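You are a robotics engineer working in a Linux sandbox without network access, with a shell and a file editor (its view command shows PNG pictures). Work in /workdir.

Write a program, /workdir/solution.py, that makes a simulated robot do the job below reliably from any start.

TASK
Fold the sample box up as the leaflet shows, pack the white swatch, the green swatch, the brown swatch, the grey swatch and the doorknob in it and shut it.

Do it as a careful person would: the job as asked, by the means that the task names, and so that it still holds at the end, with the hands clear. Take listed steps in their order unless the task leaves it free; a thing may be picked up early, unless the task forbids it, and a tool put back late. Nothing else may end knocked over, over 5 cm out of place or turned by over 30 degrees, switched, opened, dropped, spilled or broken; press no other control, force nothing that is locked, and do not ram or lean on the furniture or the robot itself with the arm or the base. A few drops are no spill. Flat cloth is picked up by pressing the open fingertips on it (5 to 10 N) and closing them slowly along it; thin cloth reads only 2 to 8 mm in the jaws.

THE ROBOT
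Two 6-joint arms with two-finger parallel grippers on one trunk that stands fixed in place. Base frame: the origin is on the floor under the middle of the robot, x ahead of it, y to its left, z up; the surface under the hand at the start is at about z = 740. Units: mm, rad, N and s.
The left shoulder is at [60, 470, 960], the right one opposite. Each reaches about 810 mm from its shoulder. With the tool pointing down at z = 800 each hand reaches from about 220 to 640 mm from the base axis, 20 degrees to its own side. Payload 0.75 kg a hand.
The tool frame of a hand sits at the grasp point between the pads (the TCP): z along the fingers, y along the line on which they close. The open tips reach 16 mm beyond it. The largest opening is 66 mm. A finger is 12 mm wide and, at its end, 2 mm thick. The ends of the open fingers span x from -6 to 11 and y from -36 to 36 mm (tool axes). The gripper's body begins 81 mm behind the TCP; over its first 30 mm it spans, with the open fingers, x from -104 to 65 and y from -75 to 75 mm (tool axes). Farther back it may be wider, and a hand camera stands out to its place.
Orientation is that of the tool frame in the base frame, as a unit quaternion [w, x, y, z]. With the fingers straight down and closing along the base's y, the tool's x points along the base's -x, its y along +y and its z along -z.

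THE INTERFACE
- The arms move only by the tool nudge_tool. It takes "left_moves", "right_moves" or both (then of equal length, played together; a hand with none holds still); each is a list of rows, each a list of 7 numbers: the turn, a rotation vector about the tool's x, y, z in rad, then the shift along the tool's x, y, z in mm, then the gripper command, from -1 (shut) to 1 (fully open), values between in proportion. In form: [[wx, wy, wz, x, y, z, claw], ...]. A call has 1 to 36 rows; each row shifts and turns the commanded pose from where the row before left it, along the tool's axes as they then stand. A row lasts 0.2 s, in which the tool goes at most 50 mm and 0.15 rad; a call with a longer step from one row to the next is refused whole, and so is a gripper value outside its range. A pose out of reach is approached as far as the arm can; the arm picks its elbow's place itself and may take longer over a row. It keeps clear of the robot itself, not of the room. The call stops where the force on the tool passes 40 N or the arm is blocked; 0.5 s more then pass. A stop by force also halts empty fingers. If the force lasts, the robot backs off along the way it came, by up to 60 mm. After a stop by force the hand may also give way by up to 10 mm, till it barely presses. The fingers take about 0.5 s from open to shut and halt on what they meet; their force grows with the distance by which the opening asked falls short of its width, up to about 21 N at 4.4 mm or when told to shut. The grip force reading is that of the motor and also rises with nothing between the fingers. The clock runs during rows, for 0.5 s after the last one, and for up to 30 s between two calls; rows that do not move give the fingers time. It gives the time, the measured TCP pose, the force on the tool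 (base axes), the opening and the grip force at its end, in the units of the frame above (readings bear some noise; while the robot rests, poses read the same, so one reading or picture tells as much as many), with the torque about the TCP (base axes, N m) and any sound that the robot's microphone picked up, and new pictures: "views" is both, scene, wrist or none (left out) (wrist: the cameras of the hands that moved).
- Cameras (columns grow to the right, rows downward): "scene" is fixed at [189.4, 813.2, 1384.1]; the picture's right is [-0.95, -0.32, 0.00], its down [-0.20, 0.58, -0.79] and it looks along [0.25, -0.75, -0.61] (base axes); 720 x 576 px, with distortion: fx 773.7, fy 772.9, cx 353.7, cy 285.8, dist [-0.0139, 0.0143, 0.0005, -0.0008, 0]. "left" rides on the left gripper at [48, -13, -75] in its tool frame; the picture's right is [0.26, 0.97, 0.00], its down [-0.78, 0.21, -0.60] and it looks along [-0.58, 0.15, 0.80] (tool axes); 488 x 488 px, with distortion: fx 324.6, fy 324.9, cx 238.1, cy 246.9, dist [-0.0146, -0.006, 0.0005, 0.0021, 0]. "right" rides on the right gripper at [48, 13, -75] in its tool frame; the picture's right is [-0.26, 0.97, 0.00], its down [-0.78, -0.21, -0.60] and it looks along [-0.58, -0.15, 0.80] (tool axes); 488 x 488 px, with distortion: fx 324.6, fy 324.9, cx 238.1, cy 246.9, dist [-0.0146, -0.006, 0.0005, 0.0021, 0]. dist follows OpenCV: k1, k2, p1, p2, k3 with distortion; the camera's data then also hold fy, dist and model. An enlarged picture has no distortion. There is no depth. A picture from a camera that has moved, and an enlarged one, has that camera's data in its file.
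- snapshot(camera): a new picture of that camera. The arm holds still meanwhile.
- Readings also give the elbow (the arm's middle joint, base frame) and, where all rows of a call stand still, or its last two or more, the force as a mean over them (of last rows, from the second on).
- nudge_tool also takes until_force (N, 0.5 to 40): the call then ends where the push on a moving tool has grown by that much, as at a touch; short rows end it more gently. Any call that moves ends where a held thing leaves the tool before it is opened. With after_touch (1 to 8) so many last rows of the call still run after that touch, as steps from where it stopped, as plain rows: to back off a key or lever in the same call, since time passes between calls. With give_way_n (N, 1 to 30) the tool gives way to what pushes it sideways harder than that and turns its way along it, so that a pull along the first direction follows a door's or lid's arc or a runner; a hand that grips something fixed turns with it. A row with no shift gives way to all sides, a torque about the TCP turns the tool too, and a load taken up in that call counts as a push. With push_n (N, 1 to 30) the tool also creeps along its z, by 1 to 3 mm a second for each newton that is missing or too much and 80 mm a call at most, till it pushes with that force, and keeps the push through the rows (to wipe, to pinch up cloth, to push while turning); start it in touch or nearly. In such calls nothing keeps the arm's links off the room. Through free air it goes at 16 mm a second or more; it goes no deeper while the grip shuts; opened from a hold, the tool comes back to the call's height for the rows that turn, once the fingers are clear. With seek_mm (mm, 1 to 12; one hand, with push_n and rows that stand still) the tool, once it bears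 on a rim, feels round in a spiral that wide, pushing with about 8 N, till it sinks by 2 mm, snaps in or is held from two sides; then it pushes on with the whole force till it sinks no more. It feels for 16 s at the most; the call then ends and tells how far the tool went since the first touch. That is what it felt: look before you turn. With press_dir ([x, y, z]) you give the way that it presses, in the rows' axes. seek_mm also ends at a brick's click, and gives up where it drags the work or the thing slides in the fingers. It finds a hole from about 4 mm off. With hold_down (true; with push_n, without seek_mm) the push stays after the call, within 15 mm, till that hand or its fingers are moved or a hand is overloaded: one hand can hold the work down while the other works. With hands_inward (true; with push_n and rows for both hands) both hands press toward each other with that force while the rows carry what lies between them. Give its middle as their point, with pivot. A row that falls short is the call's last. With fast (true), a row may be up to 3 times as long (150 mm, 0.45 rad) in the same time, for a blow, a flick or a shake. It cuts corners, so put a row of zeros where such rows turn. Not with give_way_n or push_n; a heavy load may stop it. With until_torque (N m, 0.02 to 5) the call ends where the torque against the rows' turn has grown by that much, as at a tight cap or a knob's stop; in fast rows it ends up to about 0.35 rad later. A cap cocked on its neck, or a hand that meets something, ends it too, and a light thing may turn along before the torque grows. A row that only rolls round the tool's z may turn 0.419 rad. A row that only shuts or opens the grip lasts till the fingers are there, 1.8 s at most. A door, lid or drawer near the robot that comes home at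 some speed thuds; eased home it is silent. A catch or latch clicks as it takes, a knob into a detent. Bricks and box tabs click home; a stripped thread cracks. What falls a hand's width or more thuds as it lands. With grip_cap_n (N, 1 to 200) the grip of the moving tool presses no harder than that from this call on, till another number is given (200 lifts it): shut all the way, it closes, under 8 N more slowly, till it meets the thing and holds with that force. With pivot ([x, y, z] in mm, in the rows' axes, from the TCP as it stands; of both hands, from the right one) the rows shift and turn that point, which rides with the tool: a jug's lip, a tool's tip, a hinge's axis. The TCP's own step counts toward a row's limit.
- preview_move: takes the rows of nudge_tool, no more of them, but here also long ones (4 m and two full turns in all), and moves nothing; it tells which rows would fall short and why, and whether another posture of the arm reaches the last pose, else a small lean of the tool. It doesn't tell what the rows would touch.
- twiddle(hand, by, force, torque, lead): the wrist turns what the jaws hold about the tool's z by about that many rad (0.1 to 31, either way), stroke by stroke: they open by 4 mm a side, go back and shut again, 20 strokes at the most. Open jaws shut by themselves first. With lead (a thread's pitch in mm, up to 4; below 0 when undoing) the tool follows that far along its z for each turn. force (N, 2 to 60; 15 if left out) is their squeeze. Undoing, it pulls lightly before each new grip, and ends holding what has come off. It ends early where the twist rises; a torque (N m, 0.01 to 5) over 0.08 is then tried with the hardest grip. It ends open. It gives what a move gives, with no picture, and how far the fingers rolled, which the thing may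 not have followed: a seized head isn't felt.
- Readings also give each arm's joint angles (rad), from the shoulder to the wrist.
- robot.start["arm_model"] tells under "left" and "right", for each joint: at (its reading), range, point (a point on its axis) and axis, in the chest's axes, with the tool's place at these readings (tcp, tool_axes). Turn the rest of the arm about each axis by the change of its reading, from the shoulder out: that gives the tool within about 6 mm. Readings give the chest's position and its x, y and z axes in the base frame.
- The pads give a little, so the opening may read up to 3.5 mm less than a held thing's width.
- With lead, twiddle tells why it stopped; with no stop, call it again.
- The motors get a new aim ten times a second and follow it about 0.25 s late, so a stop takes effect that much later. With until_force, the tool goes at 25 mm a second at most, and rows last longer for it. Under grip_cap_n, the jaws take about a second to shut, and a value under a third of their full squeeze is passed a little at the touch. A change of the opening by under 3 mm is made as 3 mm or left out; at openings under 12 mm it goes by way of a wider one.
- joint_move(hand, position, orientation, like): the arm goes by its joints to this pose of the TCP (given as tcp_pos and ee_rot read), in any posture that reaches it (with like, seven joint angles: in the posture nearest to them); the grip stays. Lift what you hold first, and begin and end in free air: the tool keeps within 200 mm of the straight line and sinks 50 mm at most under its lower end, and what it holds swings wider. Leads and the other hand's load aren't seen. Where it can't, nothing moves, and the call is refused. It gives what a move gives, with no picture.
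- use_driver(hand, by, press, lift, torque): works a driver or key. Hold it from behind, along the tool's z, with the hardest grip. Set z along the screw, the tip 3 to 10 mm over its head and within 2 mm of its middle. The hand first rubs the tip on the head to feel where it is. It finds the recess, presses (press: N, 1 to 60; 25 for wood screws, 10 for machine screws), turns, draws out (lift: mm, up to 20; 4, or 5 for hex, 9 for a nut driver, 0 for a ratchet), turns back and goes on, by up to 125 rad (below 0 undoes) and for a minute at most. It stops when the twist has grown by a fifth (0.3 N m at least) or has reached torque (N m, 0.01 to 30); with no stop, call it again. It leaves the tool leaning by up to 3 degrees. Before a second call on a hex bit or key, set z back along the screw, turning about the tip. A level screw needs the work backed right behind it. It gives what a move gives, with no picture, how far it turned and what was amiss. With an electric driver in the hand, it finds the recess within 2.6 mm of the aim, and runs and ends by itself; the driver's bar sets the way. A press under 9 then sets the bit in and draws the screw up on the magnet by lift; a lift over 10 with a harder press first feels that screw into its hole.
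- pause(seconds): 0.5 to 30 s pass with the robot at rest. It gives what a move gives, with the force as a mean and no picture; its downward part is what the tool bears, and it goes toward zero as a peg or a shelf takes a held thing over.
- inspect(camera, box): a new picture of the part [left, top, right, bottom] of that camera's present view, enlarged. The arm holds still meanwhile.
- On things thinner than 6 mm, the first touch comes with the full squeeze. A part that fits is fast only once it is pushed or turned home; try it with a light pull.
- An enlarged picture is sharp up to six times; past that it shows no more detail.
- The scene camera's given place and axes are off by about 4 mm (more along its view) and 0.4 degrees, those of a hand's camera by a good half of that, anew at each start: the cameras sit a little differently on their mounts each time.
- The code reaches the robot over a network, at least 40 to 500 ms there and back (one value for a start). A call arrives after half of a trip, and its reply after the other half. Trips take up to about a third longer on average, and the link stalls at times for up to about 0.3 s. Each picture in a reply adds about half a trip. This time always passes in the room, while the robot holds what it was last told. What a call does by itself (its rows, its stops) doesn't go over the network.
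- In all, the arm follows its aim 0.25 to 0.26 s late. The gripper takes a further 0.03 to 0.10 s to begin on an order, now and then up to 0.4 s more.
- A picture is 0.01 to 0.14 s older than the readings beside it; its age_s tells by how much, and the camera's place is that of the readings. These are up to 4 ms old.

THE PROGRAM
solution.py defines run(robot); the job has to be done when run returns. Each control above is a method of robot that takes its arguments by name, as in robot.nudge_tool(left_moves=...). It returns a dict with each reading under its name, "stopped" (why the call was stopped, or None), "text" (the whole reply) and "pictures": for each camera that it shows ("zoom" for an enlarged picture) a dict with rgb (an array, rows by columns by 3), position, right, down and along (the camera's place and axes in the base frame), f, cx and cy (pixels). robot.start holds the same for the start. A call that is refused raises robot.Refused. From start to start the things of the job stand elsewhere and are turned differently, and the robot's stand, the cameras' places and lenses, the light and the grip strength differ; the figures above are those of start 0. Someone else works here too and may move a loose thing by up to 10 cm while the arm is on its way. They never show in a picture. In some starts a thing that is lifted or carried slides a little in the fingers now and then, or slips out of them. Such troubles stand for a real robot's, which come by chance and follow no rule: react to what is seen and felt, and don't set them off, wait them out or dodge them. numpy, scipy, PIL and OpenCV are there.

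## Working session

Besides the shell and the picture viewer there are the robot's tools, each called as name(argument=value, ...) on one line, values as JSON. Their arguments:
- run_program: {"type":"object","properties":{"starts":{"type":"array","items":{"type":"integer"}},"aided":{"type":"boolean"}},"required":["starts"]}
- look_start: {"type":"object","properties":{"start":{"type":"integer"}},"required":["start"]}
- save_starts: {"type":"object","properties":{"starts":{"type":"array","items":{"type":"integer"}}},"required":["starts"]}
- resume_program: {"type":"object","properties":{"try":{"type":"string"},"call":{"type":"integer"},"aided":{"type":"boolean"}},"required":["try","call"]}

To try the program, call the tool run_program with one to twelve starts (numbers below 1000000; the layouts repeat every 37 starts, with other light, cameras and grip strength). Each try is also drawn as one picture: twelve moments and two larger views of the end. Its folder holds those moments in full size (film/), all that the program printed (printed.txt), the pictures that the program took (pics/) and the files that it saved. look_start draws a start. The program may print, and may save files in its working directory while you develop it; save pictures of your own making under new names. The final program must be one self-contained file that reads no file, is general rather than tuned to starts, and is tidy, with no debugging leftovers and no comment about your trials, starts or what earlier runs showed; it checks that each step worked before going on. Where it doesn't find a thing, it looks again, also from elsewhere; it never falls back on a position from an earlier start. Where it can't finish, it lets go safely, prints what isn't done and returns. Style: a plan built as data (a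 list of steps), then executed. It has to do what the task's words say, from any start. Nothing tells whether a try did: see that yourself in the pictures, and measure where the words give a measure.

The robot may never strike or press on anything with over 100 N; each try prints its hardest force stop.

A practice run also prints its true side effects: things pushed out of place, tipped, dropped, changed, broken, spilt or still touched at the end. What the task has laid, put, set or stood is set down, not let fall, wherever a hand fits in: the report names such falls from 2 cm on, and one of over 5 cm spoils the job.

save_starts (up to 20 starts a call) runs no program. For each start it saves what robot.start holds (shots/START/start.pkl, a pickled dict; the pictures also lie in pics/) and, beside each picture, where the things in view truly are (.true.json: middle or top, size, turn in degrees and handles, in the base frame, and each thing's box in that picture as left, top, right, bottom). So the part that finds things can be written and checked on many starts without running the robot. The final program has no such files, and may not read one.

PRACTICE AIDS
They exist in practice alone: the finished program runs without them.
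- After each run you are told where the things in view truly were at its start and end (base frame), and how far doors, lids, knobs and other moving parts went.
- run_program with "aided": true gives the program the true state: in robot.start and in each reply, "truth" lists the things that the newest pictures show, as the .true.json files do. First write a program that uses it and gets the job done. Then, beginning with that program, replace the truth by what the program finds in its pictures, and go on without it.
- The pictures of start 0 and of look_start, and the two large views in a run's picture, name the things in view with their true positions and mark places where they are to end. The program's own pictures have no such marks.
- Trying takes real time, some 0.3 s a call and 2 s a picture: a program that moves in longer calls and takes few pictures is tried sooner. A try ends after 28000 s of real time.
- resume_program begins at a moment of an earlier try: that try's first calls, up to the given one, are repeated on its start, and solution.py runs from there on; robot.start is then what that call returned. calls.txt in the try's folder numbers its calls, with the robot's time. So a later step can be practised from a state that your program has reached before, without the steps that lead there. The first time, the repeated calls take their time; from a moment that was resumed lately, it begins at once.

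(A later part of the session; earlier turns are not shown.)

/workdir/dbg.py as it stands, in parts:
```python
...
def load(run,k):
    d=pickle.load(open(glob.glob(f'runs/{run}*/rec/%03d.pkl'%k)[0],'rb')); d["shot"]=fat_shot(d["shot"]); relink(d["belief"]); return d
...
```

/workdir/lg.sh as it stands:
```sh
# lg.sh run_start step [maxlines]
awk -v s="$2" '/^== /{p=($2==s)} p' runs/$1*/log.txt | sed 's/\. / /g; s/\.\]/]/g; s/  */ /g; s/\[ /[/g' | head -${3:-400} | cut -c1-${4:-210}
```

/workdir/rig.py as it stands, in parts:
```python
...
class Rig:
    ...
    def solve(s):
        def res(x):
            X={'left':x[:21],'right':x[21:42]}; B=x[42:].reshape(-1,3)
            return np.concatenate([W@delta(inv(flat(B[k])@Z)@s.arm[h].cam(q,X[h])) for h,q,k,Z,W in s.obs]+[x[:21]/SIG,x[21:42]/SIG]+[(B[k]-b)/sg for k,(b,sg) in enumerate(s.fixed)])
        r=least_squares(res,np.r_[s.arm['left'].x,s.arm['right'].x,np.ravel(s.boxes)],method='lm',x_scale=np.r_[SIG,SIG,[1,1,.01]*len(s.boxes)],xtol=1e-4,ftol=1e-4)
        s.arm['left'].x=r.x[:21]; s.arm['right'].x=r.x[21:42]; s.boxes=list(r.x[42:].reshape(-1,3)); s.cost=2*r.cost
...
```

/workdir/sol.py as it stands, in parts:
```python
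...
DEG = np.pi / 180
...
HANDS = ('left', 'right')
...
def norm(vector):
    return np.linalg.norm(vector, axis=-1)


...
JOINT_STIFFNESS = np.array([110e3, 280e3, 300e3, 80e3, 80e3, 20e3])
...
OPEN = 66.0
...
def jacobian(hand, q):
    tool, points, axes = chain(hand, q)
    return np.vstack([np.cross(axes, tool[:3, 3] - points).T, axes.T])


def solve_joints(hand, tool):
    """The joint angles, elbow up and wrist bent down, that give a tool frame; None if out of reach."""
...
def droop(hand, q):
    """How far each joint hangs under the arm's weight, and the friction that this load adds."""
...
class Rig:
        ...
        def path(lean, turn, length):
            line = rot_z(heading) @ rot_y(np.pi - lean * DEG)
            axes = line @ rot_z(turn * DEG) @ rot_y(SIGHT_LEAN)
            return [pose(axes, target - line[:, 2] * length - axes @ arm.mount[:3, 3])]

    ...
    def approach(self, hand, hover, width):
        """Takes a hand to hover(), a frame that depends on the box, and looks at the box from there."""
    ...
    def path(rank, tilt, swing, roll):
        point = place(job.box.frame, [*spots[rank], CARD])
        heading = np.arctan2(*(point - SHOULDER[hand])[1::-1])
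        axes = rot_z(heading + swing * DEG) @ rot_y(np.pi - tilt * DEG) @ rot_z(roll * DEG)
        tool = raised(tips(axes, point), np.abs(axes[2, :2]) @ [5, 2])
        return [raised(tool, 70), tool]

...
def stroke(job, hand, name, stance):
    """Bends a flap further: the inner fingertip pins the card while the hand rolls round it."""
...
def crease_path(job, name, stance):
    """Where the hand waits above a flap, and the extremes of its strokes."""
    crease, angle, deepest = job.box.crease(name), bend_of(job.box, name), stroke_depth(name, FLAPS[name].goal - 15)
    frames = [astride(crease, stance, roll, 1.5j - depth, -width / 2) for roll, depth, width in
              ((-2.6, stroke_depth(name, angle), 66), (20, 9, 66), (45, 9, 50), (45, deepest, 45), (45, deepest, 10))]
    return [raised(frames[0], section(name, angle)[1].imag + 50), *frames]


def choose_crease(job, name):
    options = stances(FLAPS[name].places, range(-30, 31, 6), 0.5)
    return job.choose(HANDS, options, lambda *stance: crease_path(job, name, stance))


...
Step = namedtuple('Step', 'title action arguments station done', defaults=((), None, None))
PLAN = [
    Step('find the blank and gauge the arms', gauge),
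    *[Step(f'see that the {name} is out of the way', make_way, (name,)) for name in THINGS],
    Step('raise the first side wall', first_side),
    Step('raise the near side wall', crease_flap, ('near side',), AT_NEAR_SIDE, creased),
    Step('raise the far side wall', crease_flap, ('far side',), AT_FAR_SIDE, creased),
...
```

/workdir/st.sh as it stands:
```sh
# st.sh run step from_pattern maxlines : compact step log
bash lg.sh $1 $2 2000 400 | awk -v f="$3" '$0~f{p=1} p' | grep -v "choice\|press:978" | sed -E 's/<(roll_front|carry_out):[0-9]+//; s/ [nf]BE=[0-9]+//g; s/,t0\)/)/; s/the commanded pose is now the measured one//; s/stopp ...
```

```bash
cd /workdir && cat > t21.py <<'E'
from dbg import *
np.set_printoptions(precision=2,suppress=True)
D=pickle.load(open(f'runs/069_start104/D.pkl','rb')); h='right'
E=[d for d in D if d['h']==h]; E=[d for d,p in zip(E[1:],E) if norm(d['q']-p['q'])>1e-4][3:26]
for d in E:
    Y=(solve_joints(h,d['cmd'])-d['q']-droop(h,d['q'])[0])/DEG; X=-jacobian(h,d['q']).T@np.r_[d['f'],np.array(d['m'])*1000]/JOINT_STIFFNESS/DEG
    print('%2.0f'%norm(d['force']),Y,X,np.round(d['f']))
E
python3 t21.py
```

```text
 0 [-0.37  0.53 -0.34 -0.   -0.08 -0.17] [ 0.18 -0.32 -0.74  0.02 -2.1  -0.24] [-14.  -8.  -4.]
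 0 [-0.21 -0.59  0.4  -0.03 -0.31  0.37] [ 0.29 -0.03  0.54 -0.03  1.41  0.34] [10.  3. -2.]
 0 [ 0.21  0.65 -0.36 -0.02 -0.21 -0.57] [ 0.28 -0.18 -0.64 -0.26 -1.47 -0.36] [-9. -6. -0.]
 0 [ 0.3   0.91 -0.64  0.07  0.07 -0.66] [ 0.68 -0.07 -0.53 -0.18 -1.35 -0.38] [-8. -7.  0.]
 0 [-0.25 -0.77  0.6   0.23 -0.08 -0.02] [ 0.29 -0.03  0.52  0.21  1.27  0.3 ] [10.  2. -2.]
 0 [ 0.5  -0.64  0.07 -0.1   0.55  0.51] [0.21 0.08 0.48 0.26 1.05 0.24] [7. 1. 2.]
 0 [ 0.44 -0.53  0.13 -0.06  0.19  0.35] [ 0.07 -0.    0.29  0.13  0.79  0.27] [ 5.  1. -0.]
 0 [ 0.41 -0.52  0.1  -0.06  0.19  0.34] [0.12 0.01 0.35 0.18 0.9  0.26] [6. 1. 0.]
 0 [ 0.41 -0.5   0.08 -0.06  0.19  0.34] [ 0.07 -0.01  0.27  0.15  0.77  0.32] [ 5.  1. -0.]
 0 [ 0.4  -0.47  0.04 -0.07  0.2   0.33] [0.14 0.02 0.34 0.18 0.84 0.32] [6. 1. 0.]
 0 [ 0.36 -0.42  0.05 -0.09  0.09  0.32] [-0.01  0.01  0.25  0.02  0.67  0.18] [4. 2. 0.]
 0 [ 0.36 -0.42  0.03 -0.09  0.1   0.32] [ 0.2  -0.    0.26  0.27  0.67  0.26] [5. 0. 0.]
 0 [ 0.35 -0.41  0.02 -0.09  0.09  0.31] [ 0.13 -0.    0.26  0.21  0.67  0.26] [5. 0. 0.]
 0 [ 0.32 -0.42  0.02 -0.09  0.06  0.29] [ 0.15 -0.05  0.09  0.21  0.42  0.18] [ 3. -0. -1.]
 0 [ 0.29 -0.4   0.   -0.08  0.04  0.34] [0.13 0.01 0.21 0.24 0.56 0.29] [4. 0. 0.]
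 0 [ 0.3  -0.37 -0.   -0.12  0.04  0.35] [ 0.15 -0.05  0.12  0.24  0.46  0.29] [ 3. -0. -1.]
 0 [ 0.3  -0.34 -0.02 -0.12  0.06  0.35] [ 0.05 -0.    0.21  0.11  0.55  0.18] [4. 1. 0.]
 0 [ 0.27 -0.33 -0.03 -0.1   0.05  0.33] [ 0.18 -0.08  0.1   0.25  0.48  0.29] [ 4. -0. -1.]
 0 [ 0.26 -0.32 -0.04 -0.1   0.04  0.32] [ 0.18 -0.04  0.16  0.27  0.54  0.29] [ 4. -0. -1.]
 0 [ 0.24 -0.31 -0.05 -0.11  0.04  0.32] [ 0.03 -0.02  0.11  0.11  0.36  0.2 ] [ 2.  0. -0.]
 0 [ 0.23 -0.31 -0.05 -0.1   0.04  0.28] [0.08 0.01 0.23 0.16 0.59 0.26] [4. 1. 0.]
 0 [ 0.23 -0.3  -0.06 -0.11  0.03  0.28] [-0.1   0.    0.14 -0.06  0.4   0.27] [ 2.  1. -0.]
 0 [ 0.22 -0.26 -0.08 -0.11  0.03  0.28] [-0.04 -0.    0.16  0.01  0.42  0.2 ] [2. 1. 0.]
```

```bash
cd /workdir && cat > t21.py <<'E'
from dbg import *
np.set_printoptions(precision=2,suppress=True)
for s in (100,104):
    D=pickle.load(open(f'runs/069_start{s}/D.pkl','rb'))
    for h in HANDS:
        E=[d for d in D if d['h']==h]; E=[d for d,p in zip(E[1:],E) if norm(d['q']-p['q'])>3e-3][6:]
        Y=np.array([solve_joints(h,d['cmd'])-d['q']-droop(h,d['q'])[0] for d in E])
        W=np.array([-np.linalg.solve(jacobian(h,d['q']).T,JOINT_STIFFNESS*y) for d,y in zip(E,Y)]); W[:,3:]/=1000
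        R=np.array([np.r_[d['f'],d['m']] for d in E]); out=[]
        for j in range(6):
            A=np.c_[W[:,j],np.ones(len(W))]; c=np.linalg.lstsq(A,R[:,j],rcond=None)[0]; out.append((*c,np.std(R[:,j]-A@c),np.std(R[:,j])))
        print(s,h,len(E)); print(np.array(out).T)
        Xf=np.array([-jacobian(h,d['q'])[:3].T@d['f']/JOINT_STIFFNESS for d in E])/DEG; Xm=np.array([-jacobian(h,d['q'])[3:].T@d['m']*1000/JOINT_STIFFNESS for d in E])/DEG; out=[]
        for j in range(5):
            A=np.c_[Xf[:,j],Xm[:,j],np.ones(len(W))]; c=np.linalg.lstsq(A,Y[:,j]/DEG,rcond=None)[0]; out.append((*c,np.std(Y[:,j]/DEG-A@c)))
        print(np.array(out).T)
E
python3 t21.py | head -20
```

```text
100 left 23
[[ 0.06  0.04  0.78 -0.   -0.   -0.01]
 [-1.04  0.71 -0.05  0.08 -0.01 -0.06]
 [ 6.41  5.96  2.99  0.13  0.13  0.06]
 [ 6.76  6.08 10.35  0.13  0.13  0.07]]
[[ 0.23  1.27  0.89  0.67  0.22]
 [-0.17  3.72  3.67 -1.03  1.89]
 [ 0.03 -0.02  0.57 -0.01  0.3 ]
 [ 0.19  0.68  0.8   0.12  0.64]]
100 right 25
[[ 0.03  0.08  0.79 -0.01 -0.01  0.09]
 [-0.84 -0.66 -1.33 -0.04  0.05  0.  ]
 [ 5.18  5.01  1.95  0.08  0.11  0.07]
 [ 5.19  5.06  9.53  0.09  0.11  0.07]]
[[ 0.51  1.29  1.2   0.68  0.23]
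 [-0.33  2.23 11.85  0.03  1.87]
 [ 0.09  0.14  0.3   0.02  0.09]
 [ 0.19  0.47  0.47  0.16  0.24]]
104 left 22
[[ 0.14  0.13  0.75  0.01 -0.   -0.  ]
```

```bash
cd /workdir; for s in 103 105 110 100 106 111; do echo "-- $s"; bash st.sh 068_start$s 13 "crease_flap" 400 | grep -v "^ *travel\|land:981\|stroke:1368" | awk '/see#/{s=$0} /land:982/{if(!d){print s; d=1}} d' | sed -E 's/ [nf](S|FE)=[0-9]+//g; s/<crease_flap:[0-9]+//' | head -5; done
```

```text
-- 103
 see#65 l ok n45 w0 [-2.7 -1.4 -0 ] 
 land:982<stroke:1369 l c289 tip[-14 172 3] e[1 1 3] w65.9 f[-1 1 14] 
 stroke:1382 l c292 tip[-15 171 3] e[-0 2 -0] w59.3 f[-1 3 20] box(391,59,0) 
 stroke:1383 l c293 tip[-14 162 24] e[1 1 -0] w55.4 f[-8 14 28] box(391,59,0) T=18 I=32 
 wait 3 c294 w55.4 22.6 box(391,59,0) T=17 I=34
-- 105
 see#70 l ok n32 w0 [-0.9 -1 0.5] 
 land:982<stroke:1369 l c297 tip[-16 171 3] e[-1 0 3] w65.9 f[-9 5 14] box(393,52,0) 
 stroke:1382 l c300 tip[-16 169 3] e[-0 0 0] w61.2 f[-4 5 20] box(393,53,0) 
 stroke:1383 l c301 tip[-16 160 23] e[-0 -0 -0] w57.4 f[-11 14 31] box(393,53,0) T=24 I=26 
 wait 3 c302 w57.4 23.4 
-- 110
 see#67 l ok n29 w0 [1.6 -1.1 0.2] 
 land:982<stroke:1369 l c276 tip[-13 171 3] e[2 0 3] w65.7 f[-2 3 8] box(390,57,1) 
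 stroke:1382 l c279 tip[-13 171 3] e[0 2 -0] w59.5 f[-4 4 21] box(390,59,1) 
 stroke:1383 l c280 tip[-13 162 23] e[0 1 -1] w56.0 f[-8 12 27] box(390,59,1) T=23 I=27 
 wait 3 c281 w56.0 22.8 
-- 100
 see#71 l ok n43 w0 [-9.2 2.2 -0.1] 
 land:982<stroke:1369 l c292 tip[-14 170 3] e[1 -1 3] w65.8 f[-8 4 8] 
 stroke:1382 l c295 tip[-14 170 3] e[0 1 -0] w61.1 f[-4 4 17] box(397,56,0) 
 stroke:1383 l c296 tip[-13 161 22] e[1 1 -1] w56.7 f[-8 13 24] box(397,56,0) T=33 I=16 
 wait 3 c297 w56.7 22.6 
-- 106
 see#75 l ok n44 w0 [-2 0.4 0.4] 
 land:982<stroke:1369 l c317 tip[-16 172 3] e[-1 1 2] w66.0 f[-4 3 13] 
 stroke:1382 l c320 tip[-17 170 2] e[0 0 -0] w60.3 f[2 1 18] box(392,52,-1) 
 stroke:1383 l c321 tip[-17 160 23] e[0 -1 -0] w56.7 f[-8 12 27] box(393,52,-1) T=34 I=15 
 wait 3 c322 w56.7 33.0 
-- 111
 see#69 l ok n44 w0 [1.1 0.5 0 ] 
 land:982<stroke:1369 l c295 tip[-16 172 3] e[-1 0 3] w65.7 f[-5 3 11] 
 stroke:1382 l c298 tip[-16 169 3] e[-0 -0 1] w59.8 f[-7 6 21] 
 stroke:1383 l c299 tip[-15 160 23] e[0 -1 -0] w56.7 f[-10 13 28] box(388,56,0) T=34 I=15 
 wait 3 c300 w56.7 22.9 
```

```bash
cd /workdir; cat > t22.py <<'E'
import harness,sol
from sol import *
def top(job):
    _, hand, stance, balls = choose_crease(job, 'top')
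    job.approach(hand, lambda: crease_path(job, 'top', stance)[0], OPEN)
    stroke(job,hand,'top',stance); stroke(job,hand,'top',stance)
def go(robot):
    sol.PLAN[1:]=[Step('crease the top',top)]
    harness.go(robot,99,0)
E
echo stroke > fine.txt; cat > solution.py <<'E'
import sys; sys.path.insert(0,'/workdir')
from t22 import go
def run(robot): go(robot)
E
```

```text
(no output)
```

run_program(starts=[103,105,110,106], aided=true)

```text
start 103: the program ran to its end; ended at 117 s after 62 calls; force stops 0; side effects: none; picture: runs/070_start103/film.png
truly, at the start (base frame, mm): sample box middle [411.0, 111.0, 742.0], turned -166.0 degrees; white swatch middle [497.0, 421.0, 749.0], turned -105.0 degrees; sample box inside top [411.0, 110.0, 743.0], turned -166.0 degrees; green swatch middle [329.0, 390.0, 749.0], turned 69.0 degrees; brown swatch middle [656.0, 357.0, 749.0], turned 49.0 degrees; grey swatch middle [562.0, -332.0, 749.0], turned 155.0 degrees; doorknob middle [399.0, -375.0, 751.0], turned 89.0 degrees; sample box right lid wing middle [350.0, -144.0, 741.0], turned to 0.0 degrees (shut 90.0, open 0.0); sample box right back ear middle [312.0, -34.0, 742.0], turned to 0.0 degrees (shut 90.0, open 0.0); sample box lid middle [467.0, -111.0, 741.0], turned to 0.0 degrees (shut 90.0, open 0.0); sample box back wall middle [440.0, -2.0, 742.0], turned to -0.0 degrees (shut 90.0, open 0.0); sample box wall top middle [375.0, 253.0, 741.0], turned to 0.0 degrees (shut 90.0, open 0.0); sample box inner wall middle [368.0, 280.0, 741.0], turned to 0.0 degrees (shut 90.0, open 0.0); sample box front wall middle [382.0, 225.0, 741.0], turned to 0.0 degrees (shut 90.0, open 0.0); sample box right front ear middle [254.0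, 193.0, 742.0], turned to 0.0 degrees (shut 90.0, open 0.0); sample box right side middle [283.0, 79.0, 742.0], turned to -0.0 degrees (shut 90.0, open 0.0)
truly, at the end (base frame, mm): sample box middle [411.0, 112.0, 742.0], turned -166.0 degrees; white swatch middle [497.0, 421.0, 749.0], turned -105.0 degrees; green swatch middle [329.0, 390.0, 749.0], turned 69.0 degrees; brown swatch middle [656.0, 357.0, 749.0], turned 49.0 degrees; grey swatch middle [562.0, -332.0, 749.0], turned 155.0 degrees; doorknob middle [399.0, -375.0, 751.0], turned 89.0 degrees; sample box inner wall middle [369.0, 277.0, 756.0], turned to 24.0 degrees (shut 90.0, open 0.0); sample box wall top middle [375.0, 254.0, 742.0], turned to 8.4 degrees (shut 90.0, open 0.0); sample box front wall middle [383.0, 226.0, 742.0], turned to -0.0 degrees (shut 90.0, open 0.0); sample box right front ear middle [255.0, 193.0, 742.0], turned to 0.0 degrees (shut 90.0, open 0.0); sample box right lid wing middle [351.0, -144.0, 742.0], turned to 0.0 degrees (shut 90.0, open 0.0); sample box left front ear middle [510.0, 258.0, 742.0], turned to 0.0 degrees (shut 90.0, open 0.0); sample box lid flap middle [494.0, -214.0, 741.0], turned to 0.0 degrees (shut 90.0, open 0.0); sample box right side middle [283.0, 79.0, 742.0], turned to 0.0 degrees (shut 90.0, open 0.0); sample box lid middle [468.0, -110.0, 741.0], turned to 0.0 degrees (shut 90.0, open 0.0); sample box left side middle [540.0, 145.0, 742.0], turned to -0.0 degrees (shut 90.0, open 0.0)
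truly, parts that move: sample box right lid wing turns from 90 (shut) to 0 (open) degrees: 0 at the start, 0 to 0 on the way, 0 at the end; sample box right back ear turns from 90 (shut) to 0 (open) degrees: 0 at the start, 0 to 0 on the way, 0 at the end; sample box lid turns from 90 (shut) to 0 (open) degrees: 0 at the start, 0 to 0 on the way, 0 at the end; sample box back wall turns from 90 (shut) to 0 (open) degrees: -0 at the start, -0 to -0 on the way, 0 at the end; sample box wall top turns from 90 (shut) to 0 (open) degrees: 0 at the start, 0 to 22.3 on the way, 8.4 at the end; sample box inner wall turns from 90 (shut) to 0 (open) degrees: 0 at the start, 0 to 50.2 on the way, 24 at the end; sample box front wall turns from 90 (shut) to 0 (open) degrees: 0 at the start, -0.1 to 0 on the way, -0 at the end; sample box right front ear turns from 90 (shut) to 0 (open) degrees: 0 at the start, 0 to 0 on the way, 0 at the end
The box is folded, packed and shut.

start 105: the program ran to its end; ended at 131 s after 63 calls; force stops 0; side effects: none; picture: runs/070_start105/film.png
truly, at the start (base frame, mm): sample box middle [395.0, 64.0, 741.0], turned -177.0 degrees; white swatch middle [476.0, 490.0, 749.0], turned 22.0 degrees; sample box inside top [395.0, 63.0, 743.0], turned -177.0 degrees; green swatch middle [428.0, 370.0, 749.0], turned 55.0 degrees; brown swatch middle [636.0, 372.0, 749.0], turned -41.0 degrees; grey swatch middle [668.0, -317.0, 749.0], turned 16.0 degrees; doorknob middle [357.0, -382.0, 751.0], turned 17.0 degrees; sample box inner wall middle [385.0, 238.0, 741.0], turned to -0.0 degrees (shut 90.0, open 0.0); sample box back wall middle [402.0, -53.0, 741.0], turned to -0.0 degrees (shut 90.0, open 0.0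); sample box right back ear middle [270.0, -60.0, 741.0], turned to 0.0 degrees (shut 90.0, open 0.0); sample box wall top middle [386.0, 210.0, 741.0], turned to -0.0 degrees (shut 90.0, open 0.0); sample box front wall middle [388.0, 181.0, 741.0], turned to -0.0 degrees (shut 90.0, open 0.0); sample box lid middle [408.0, -165.0, 741.0], turned to 0.0 degrees (shut 90.0, open 0.0); sample box right lid wing middle [287.0, -175.0, 741.0], turned to 0.0 degrees (shut 90.0, open 0.0); sample box right side middle [263.0, 56.0, 741.0], turned to 0.0 degrees (shut 90.0, open 0.0); sample box left front ear middle [520.0, 189.0, 741.0], turned to -0.0 degrees (shut 90.0, open 0.0)
truly, at the end (base frame, mm): sample box middle [396.0, 63.0, 742.0], turned -177.0 degrees; white swatch middle [476.0, 490.0, 749.0], turned 22.0 degrees; sample box inside top [396.0, 62.0, 743.0], turned -177.0 degrees; green swatch middle [428.0, 370.0, 749.0], turned 55.0 degrees; brown swatch middle [636.0, 372.0, 749.0], turned -41.0 degrees; grey swatch middle [668.0, -317.0, 749.0], turned 16.0 degrees; doorknob middle [357.0, -382.0, 751.0], turned 17.0 degrees; sample box inner wall middle [386.0, 235.0, 754.0], turned to -0.8 degrees (shut 90.0, open 0.0); sample box lid flap middle [415.0, -273.0, 741.0], turned to 0.0 degrees (shut 90.0, open 0.0); sample box wall top middle [388.0, 209.0, 743.0], turned to 23.0 degrees (shut 90.0, open 0.0); sample box right lid wing middle [288.0, -176.0, 742.0], turned to 0.0 degrees (shut 90.0, open 0.0); sample box right front ear middle [257.0, 173.0, 742.0], turned to 0.0 degrees (shut 90.0, open 0.0); sample box front wall middle [389.0, 180.0, 742.0], turned to -0.0 degrees (shut 90.0, open 0.0); sample box lid middle [409.0, -166.0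, 741.0], turned to 0.0 degrees (shut 90.0, open 0.0); sample box left front ear middle [521.0, 188.0, 742.0], turned to 0.0 degrees (shut 90.0, open 0.0); sample box right back ear middle [271.0, -61.0, 742.0], turned to 0.0 degrees (shut 90.0, open 0.0)
truly, parts that move: sample box inner wall turns from 90 (shut) to 0 (open) degrees: -0 at the start, -1.3 to 14.9 on the way, -0.8 at the end; sample box back wall turns from 90 (shut) to 0 (open) degrees: -0 at the start, -0 to -0 on the way, 0 at the end; sample box right back ear turns from 90 (shut) to 0 (open) degrees: 0 at the start, 0 to 0 on the way, 0 at the end; sample box wall top turns from 90 (shut) to 0 (open) degrees: -0 at the start, -0 to 47.7 on the way, 23 at the end; sample box front wall turns from 90 (shut) to 0 (open) degrees: -0 at the start, -0.1 to -0 on the way, -0 at the end; sample box lid turns from 90 (shut) to 0 (open) degrees: 0 at the start, 0 to 0 on the way, 0 at the end; sample box right lid wing turns from 90 (shut) to 0 (open) degrees: 0 at the start, 0 to 0 on the way, 0 at the end; sample box right side turns from 90 (shut) to 0 (open) degrees: 0 at the start, 0 to 0 on the way, 0 at the end
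The box is folded, packed and shut.

start 110: the program ran to its end; ended at 130 s after 63 calls; force stops 0; side effects: none; picture: runs/070_start110/film.png
truly, at the start (base frame, mm): sample box middle [423.0, -11.0, 741.0], turned -179.0 degrees; white swatch middle [409.0, 431.0, 749.0], turned 152.0 degrees; sample box inside top [423.0, -12.0, 743.0], turned -179.0 degrees; green swatch middle [584.0, 244.0, 749.0], turned -168.0 degrees; brown swatch middle [571.0, 351.0, 749.0], turned -80.0 degrees; grey swatch middle [350.0, -461.0, 749.0], turned 91.0 degrees; doorknob middle [489.0, -433.0, 751.0], turned 86.0 degrees; sample box right back ear middle [293.0, -131.0, 741.0], turned to 0.0 degrees (shut 90.0, open 0.0); sample box inner wall middle [418.0, 164.0, 741.0], turned to -0.0 degrees (shut 90.0, open 0.0); sample box wall top middle [419.0, 135.0, 741.0], turned to -0.0 degrees (shut 90.0, open 0.0); sample box back wall middle [425.0, -128.0, 741.0], turned to -0.0 degrees (shut 90.0, open 0.0); sample box right lid wing middle [306.0, -246.0, 741.0], turned to 0.0 degrees (shut 90.0, open 0.0); sample box right side middle [290.0, -14.0, 741.0], turned to 0.0 degrees (shut 90.0, open 0.0); sample box front wall middle [420.0, 107.0, 741.0], turned to -0.0 degrees (shut 90.0, open 0.0); sample box left front ear middle [552.0, 110.0, 741.0], turned to -0.0 degrees (shut 90.0, open 0.0); sample box lid middle [428.0, -240.0, 741.0], turned to 0.0 degrees (shut 90.0, open 0.0)
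truly, at the end (base frame, mm): sample box middle [427.0, -14.0, 742.0], turned -179.0 degrees; white swatch middle [409.0, 431.0, 749.0], turned 152.0 degrees; sample box inside top [427.0, -16.0, 743.0], turned -179.0 degrees; green swatch middle [584.0, 244.0, 749.0], turned -168.0 degrees; brown swatch middle [571.0, 351.0, 749.0], turned -80.0 degrees; grey swatch middle [350.0, -461.0, 749.0], turned 91.0 degrees; doorknob middle [489.0, -433.0, 751.0], turned 86.0 degrees; sample box right lid wing middle [309.0, -249.0, 742.0], turned to 0.0 degrees (shut 90.0, open 0.0); sample box lid flap middle [433.0, -351.0, 741.0], turned to 0.0 degrees (shut 90.0, open 0.0); sample box lid middle [431.0, -244.0, 741.0], turned to 0.0 degrees (shut 90.0, open 0.0); sample box right back ear middle [297.0, -134.0, 742.0], turned to 0.0 degrees (shut 90.0, open 0.0); sample box inner wall middle [423.0, 159.0, 749.0], turned to -1.2 degrees (shut 90.0, open 0.0); sample box right front ear middle [292.0, 101.0, 742.0], turned to 0.0 degrees (shut 90.0, open 0.0); sample box wall top middle [424.0, 132.0, 742.0], turned to 15.0 degrees (shut 90.0, open 0.0); sample box back wall middle [429.0, -132.0, 742.0], turned to -0.0 degrees (shut 90.0, open 0.0); sample box left lid wing middle [553.0, -245.0, 742.0], turned to 0.0 degrees (shut 90.0, open 0.0)
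truly, parts that move: sample box right back ear turns from 90 (shut) to 0 (open) degrees: 0 at the start, 0 to 0 on the way, 0 at the end; sample box inner wall turns from 90 (shut) to 0 (open) degrees: -0 at the start, -1.2 to 14.9 on the way, -1.2 at the end; sample box wall top turns from 90 (shut) to 0 (open) degrees: -0 at the start, -0 to 35.1 on the way, 15 at the end; sample box back wall turns from 90 (shut) to 0 (open) degrees: -0 at the start, -0 to -0 on the way, -0 at the end; sample box right lid wing turns from 90 (shut) to 0 (open) degrees: 0 at the start, 0 to 0 on the way, 0 at the end; sample box right side turns from 90 (shut) to 0 (open) degrees: 0 at the start, 0 to 0 on the way, 0 at the end; sample box front wall turns from 90 (shut) to 0 (open) degrees: -0 at the start, -0.1 to -0 on the way, -0 at the end; sample box left front ear turns from 90 (shut) to 0 (open) degrees: -0 at the start, -0 to 0.1 on the way, 0.1 at the end
The box is folded, packed and shut.

start 106: the program ran to its end; ended at 121 s after 64 calls; force stops 0; side effects: none; picture: runs/070_start106/film.png
truly, at the start (base frame, mm): sample box middle [395.0, 26.0, 741.0], turned 163.0 degrees; white swatch middle [417.0, 339.0, 749.0], turned -98.0 degrees; sample box inside top [394.0, 24.0, 743.0], turned 163.0 degrees; green swatch middle [586.0, 224.0, 749.0], turned -74.0 degrees; brown swatch middle [659.0, 382.0, 749.0], turned -87.0 degrees; grey swatch middle [376.0, -442.0, 749.0], turned 142.0 degrees; doorknob middle [559.0, -306.0, 751.0], turned -173.0 degrees; sample box inner wall middle [445.0, 193.0, 741.0], turned to -0.0 degrees (shut 90.0, open 0.0); sample box wall top middle [437.0, 166.0, 741.0], turned to -0.0 degrees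 (shut 90.0, open 0.0); sample box front wall middle [428.0, 138.0, 741.0], turned to -0.0 degrees (shut 90.0, open 0.0); sample box right front ear middle [302.0, 176.0, 741.0], turned to -0.0 degrees (shut 90.0, open 0.0); sample box left front ear middle [555.0, 100.0, 741.0], turned to -0.0 degrees (shut 90.0, open 0.0); sample box right back ear middle [235.0, -48.0, 741.0], turned to 0.0 degrees (shut 90.0, open 0.0); sample box right side middle [268.0, 63.0, 741.0], turned to 0.0 degrees (shut 90.0, open 0.0); sample box back wall middle [361.0, -87.0, 741.0], turned to -0.0 degrees (shut 90.0, open 0.0); sample box right lid wing middle [211.0, -162.0, 741.0], turned to 0.0 degrees (shut 90.0, open 0.0)
truly, at the end (base frame, mm): sample box middle [395.0, 26.0, 742.0], turned 163.0 degrees; white swatch middle [417.0, 339.0, 749.0], turned -98.0 degrees; sample box inside top [395.0, 24.0, 743.0], turned 163.0 degrees; green swatch middle [586.0, 224.0, 749.0], turned -74.0 degrees; brown swatch middle [659.0, 382.0, 749.0], turned -87.0 degrees; grey swatch middle [376.0, -442.0, 749.0], turned 142.0 degrees; doorknob middle [559.0, -306.0, 751.0], turned -173.0 degrees; sample box lid flap middle [298.0, -297.0, 741.0], turned to 0.0 degrees (shut 90.0, open 0.0); sample box lid middle [329.0, -194.0, 741.0], turned to 0.0 degrees (shut 90.0, open 0.0); sample box right front ear middle [303.0, 176.0, 742.0], turned to 0.0 degrees (shut 90.0, open 0.0); sample box left lid wing middle [445.0, -232.0, 742.0], turned to 0.0 degrees (shut 90.0, open 0.0); sample box inner wall middle [445.0, 190.0, 754.0], turned to -0.8 degrees (shut 90.0, open 0.0); sample box right lid wing middle [211.0, -162.0, 741.0], turned to 0.0 degrees (shut 90.0, open 0.0); sample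 box wall top middle [437.0, 165.0, 743.0], turned to 23.5 degrees (shut 90.0, open 0.0); sample box front wall middle [429.0, 138.0, 742.0], turned to -0.0 degrees (shut 90.0, open 0.0); sample box back wall middle [361.0, -87.0, 742.0], turned to 0.0 degrees (shut 90.0, open 0.0)
truly, parts that move: sample box inner wall turns from 90 (shut) to 0 (open) degrees: -0 at the start, -1.3 to 14.8 on the way, -0.8 at the end; sample box wall top turns from 90 (shut) to 0 (open) degrees: -0 at the start, -0 to 48.4 on the way, 23.5 at the end; sample box front wall turns from 90 (shut) to 0 (open) degrees: -0 at the start, -0.1 to -0 on the way, -0 at the end; sample box right front ear turns from 90 (shut) to 0 (open) degrees: -0 at the start, -0 to -0 on the way, 0 at the end; sample box left front ear turns from 90 (shut) to 0 (open) degrees: -0 at the start, -0 to -0 on the way, 0 at the end; sample box right back ear turns from 90 (shut) to 0 (open) degrees: 0 at the start, 0 to 0 on the way, 0 at the end; sample box right side turns from 90 (shut) to 0 (open) degrees: 0 at the start, 0 to 0 on the way, 0 at the end; sample box back wall turns from 90 (shut) to 0 (open) degrees: -0 at the start, -0 to -0 on the way, 0 at the end
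The box is folded, packed and shut.
```

```bash
cd /workdir && for d in runs/070_start*; do echo $d; awk '/^== 1/{p=1} p' $d/log.txt | grep "^     \.\|wait\|leave\|!!" | sed -E 's/ r c[0-9]+.*//; s/.*tip\[[^]]*\] e\[[^]]*\] //; s/f\[[^]]*\]//; s/box\([^)]*\)//; s/ +/ /g' | tr '\n' '|' | cut -c1-700; echo; done
```

```text
runs/070_start103
w55.8 T=3 I=2 |w55.8 T=6 I=5 |w55.4 T=9 I=8 |w55.4 T=12 I=11 |w55.0 T=15 I=14 |w54.2 T=19 I=16 |w53.8 T=21 I=19 |w53.4 T=22 I=25 | wait 3 c38 w53.4 65.9 |w65.1 T=7 I=9 |w65.9 |w65.9 |w59.7 T=10 I=12 |w59.3 T=13 I=16 |w58.5 T=16 I=19 |w57.7 T=18 I=23 |w56.9 T=21 I=26 |w56.2 T=22 I=32 |w55.0 T=22 I=38 |w53.4 T=22 I=47 | wait 3 c57 w53.0 65.9 T=19 I=50|w64.7 T=8 I=24 |w65.9 |w65.9 T=8 I=24 |!!! The box is folded, packed and shut. c62|

runs/070_start105
w61.2 T=3 I=3 |w61.0 T=6 I=6 |w60.6 T=9 I=9 |w60.0 T=12 I=12 |w59.7 T=16 I=15 |w59.1 T=21 I=15 |w58.1 T=27 I=15 |w57.6 T=32 I=15 | wait 3 c39 w57.6 65.9 |w64.8 T=13 |w65.4 |w65.5 |w58.7 T=16 |w58.5 T=21 I=4 |w58.0 T=24 I=6 |w57.6 T=28 I=9 |w57.0 T=32 I=11 |w56.4 T=36 I=13 |w55.9 T=42 I=13 |w55.3 T=48 I=13 | wait 3 c58 w55.3 65.9 |w65.0 T=23 |w65.7 |w65.9 |!!! The box is folded, packed and shut. c63|

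runs/070_start106
w60.9 T=3 I=3 |w60.6 T=6 I=6 |w60.3 T=9 I=9 |w59.7 T=13 I=12 |w59.1 T=16 I=14 |w58.8 T=22 I=14 |w58.2 T=28 I=15 |w57.6 T=34 I=15 | wait 3 c39 w57.6 66.0 |w64.2 T=14 |w65.4 |w65.4 |w59.1 T=17 |w58.5 T=21 I=4 |w58.2 T=25 I=6 |w57.6 T=28 I=8 |w57.3 T=32 I=10 |w56.4 T=37 I=12 |w56.1 T=42 I=13 |w55.2 T=48 I=13 | wait 3 c58 w55.2 66.0 |w64.5 T=24 |w66.0 |w66.0 T=24 |!!! The box is folded, packed and shut. c64|

runs/070_start110
w59.5 T=2 I=2 |w55.7 |w51.7 |w51.1 |w50.9 |w50.5 |w50.0 |w49.8 | wait 3 c38 w49.8 65.9 |w63.8 |w65.4 |w65.7 |w59.3 T=4 I=4 |w58.9 T=7 I=7 |w58.7 T=10 I=10 |w58.3 T=14 I=13 |w57.8 T=18 I=15 |w57.4 T=23 I=15 |w57.0 T=29 I=15 |w56.2 T=35 I=15 | wait 3 c57 w56.2 65.9 |w65.2 T=15 |w65.7 |w65.9 |!!! The box is folded, packed and shut. c63|
```

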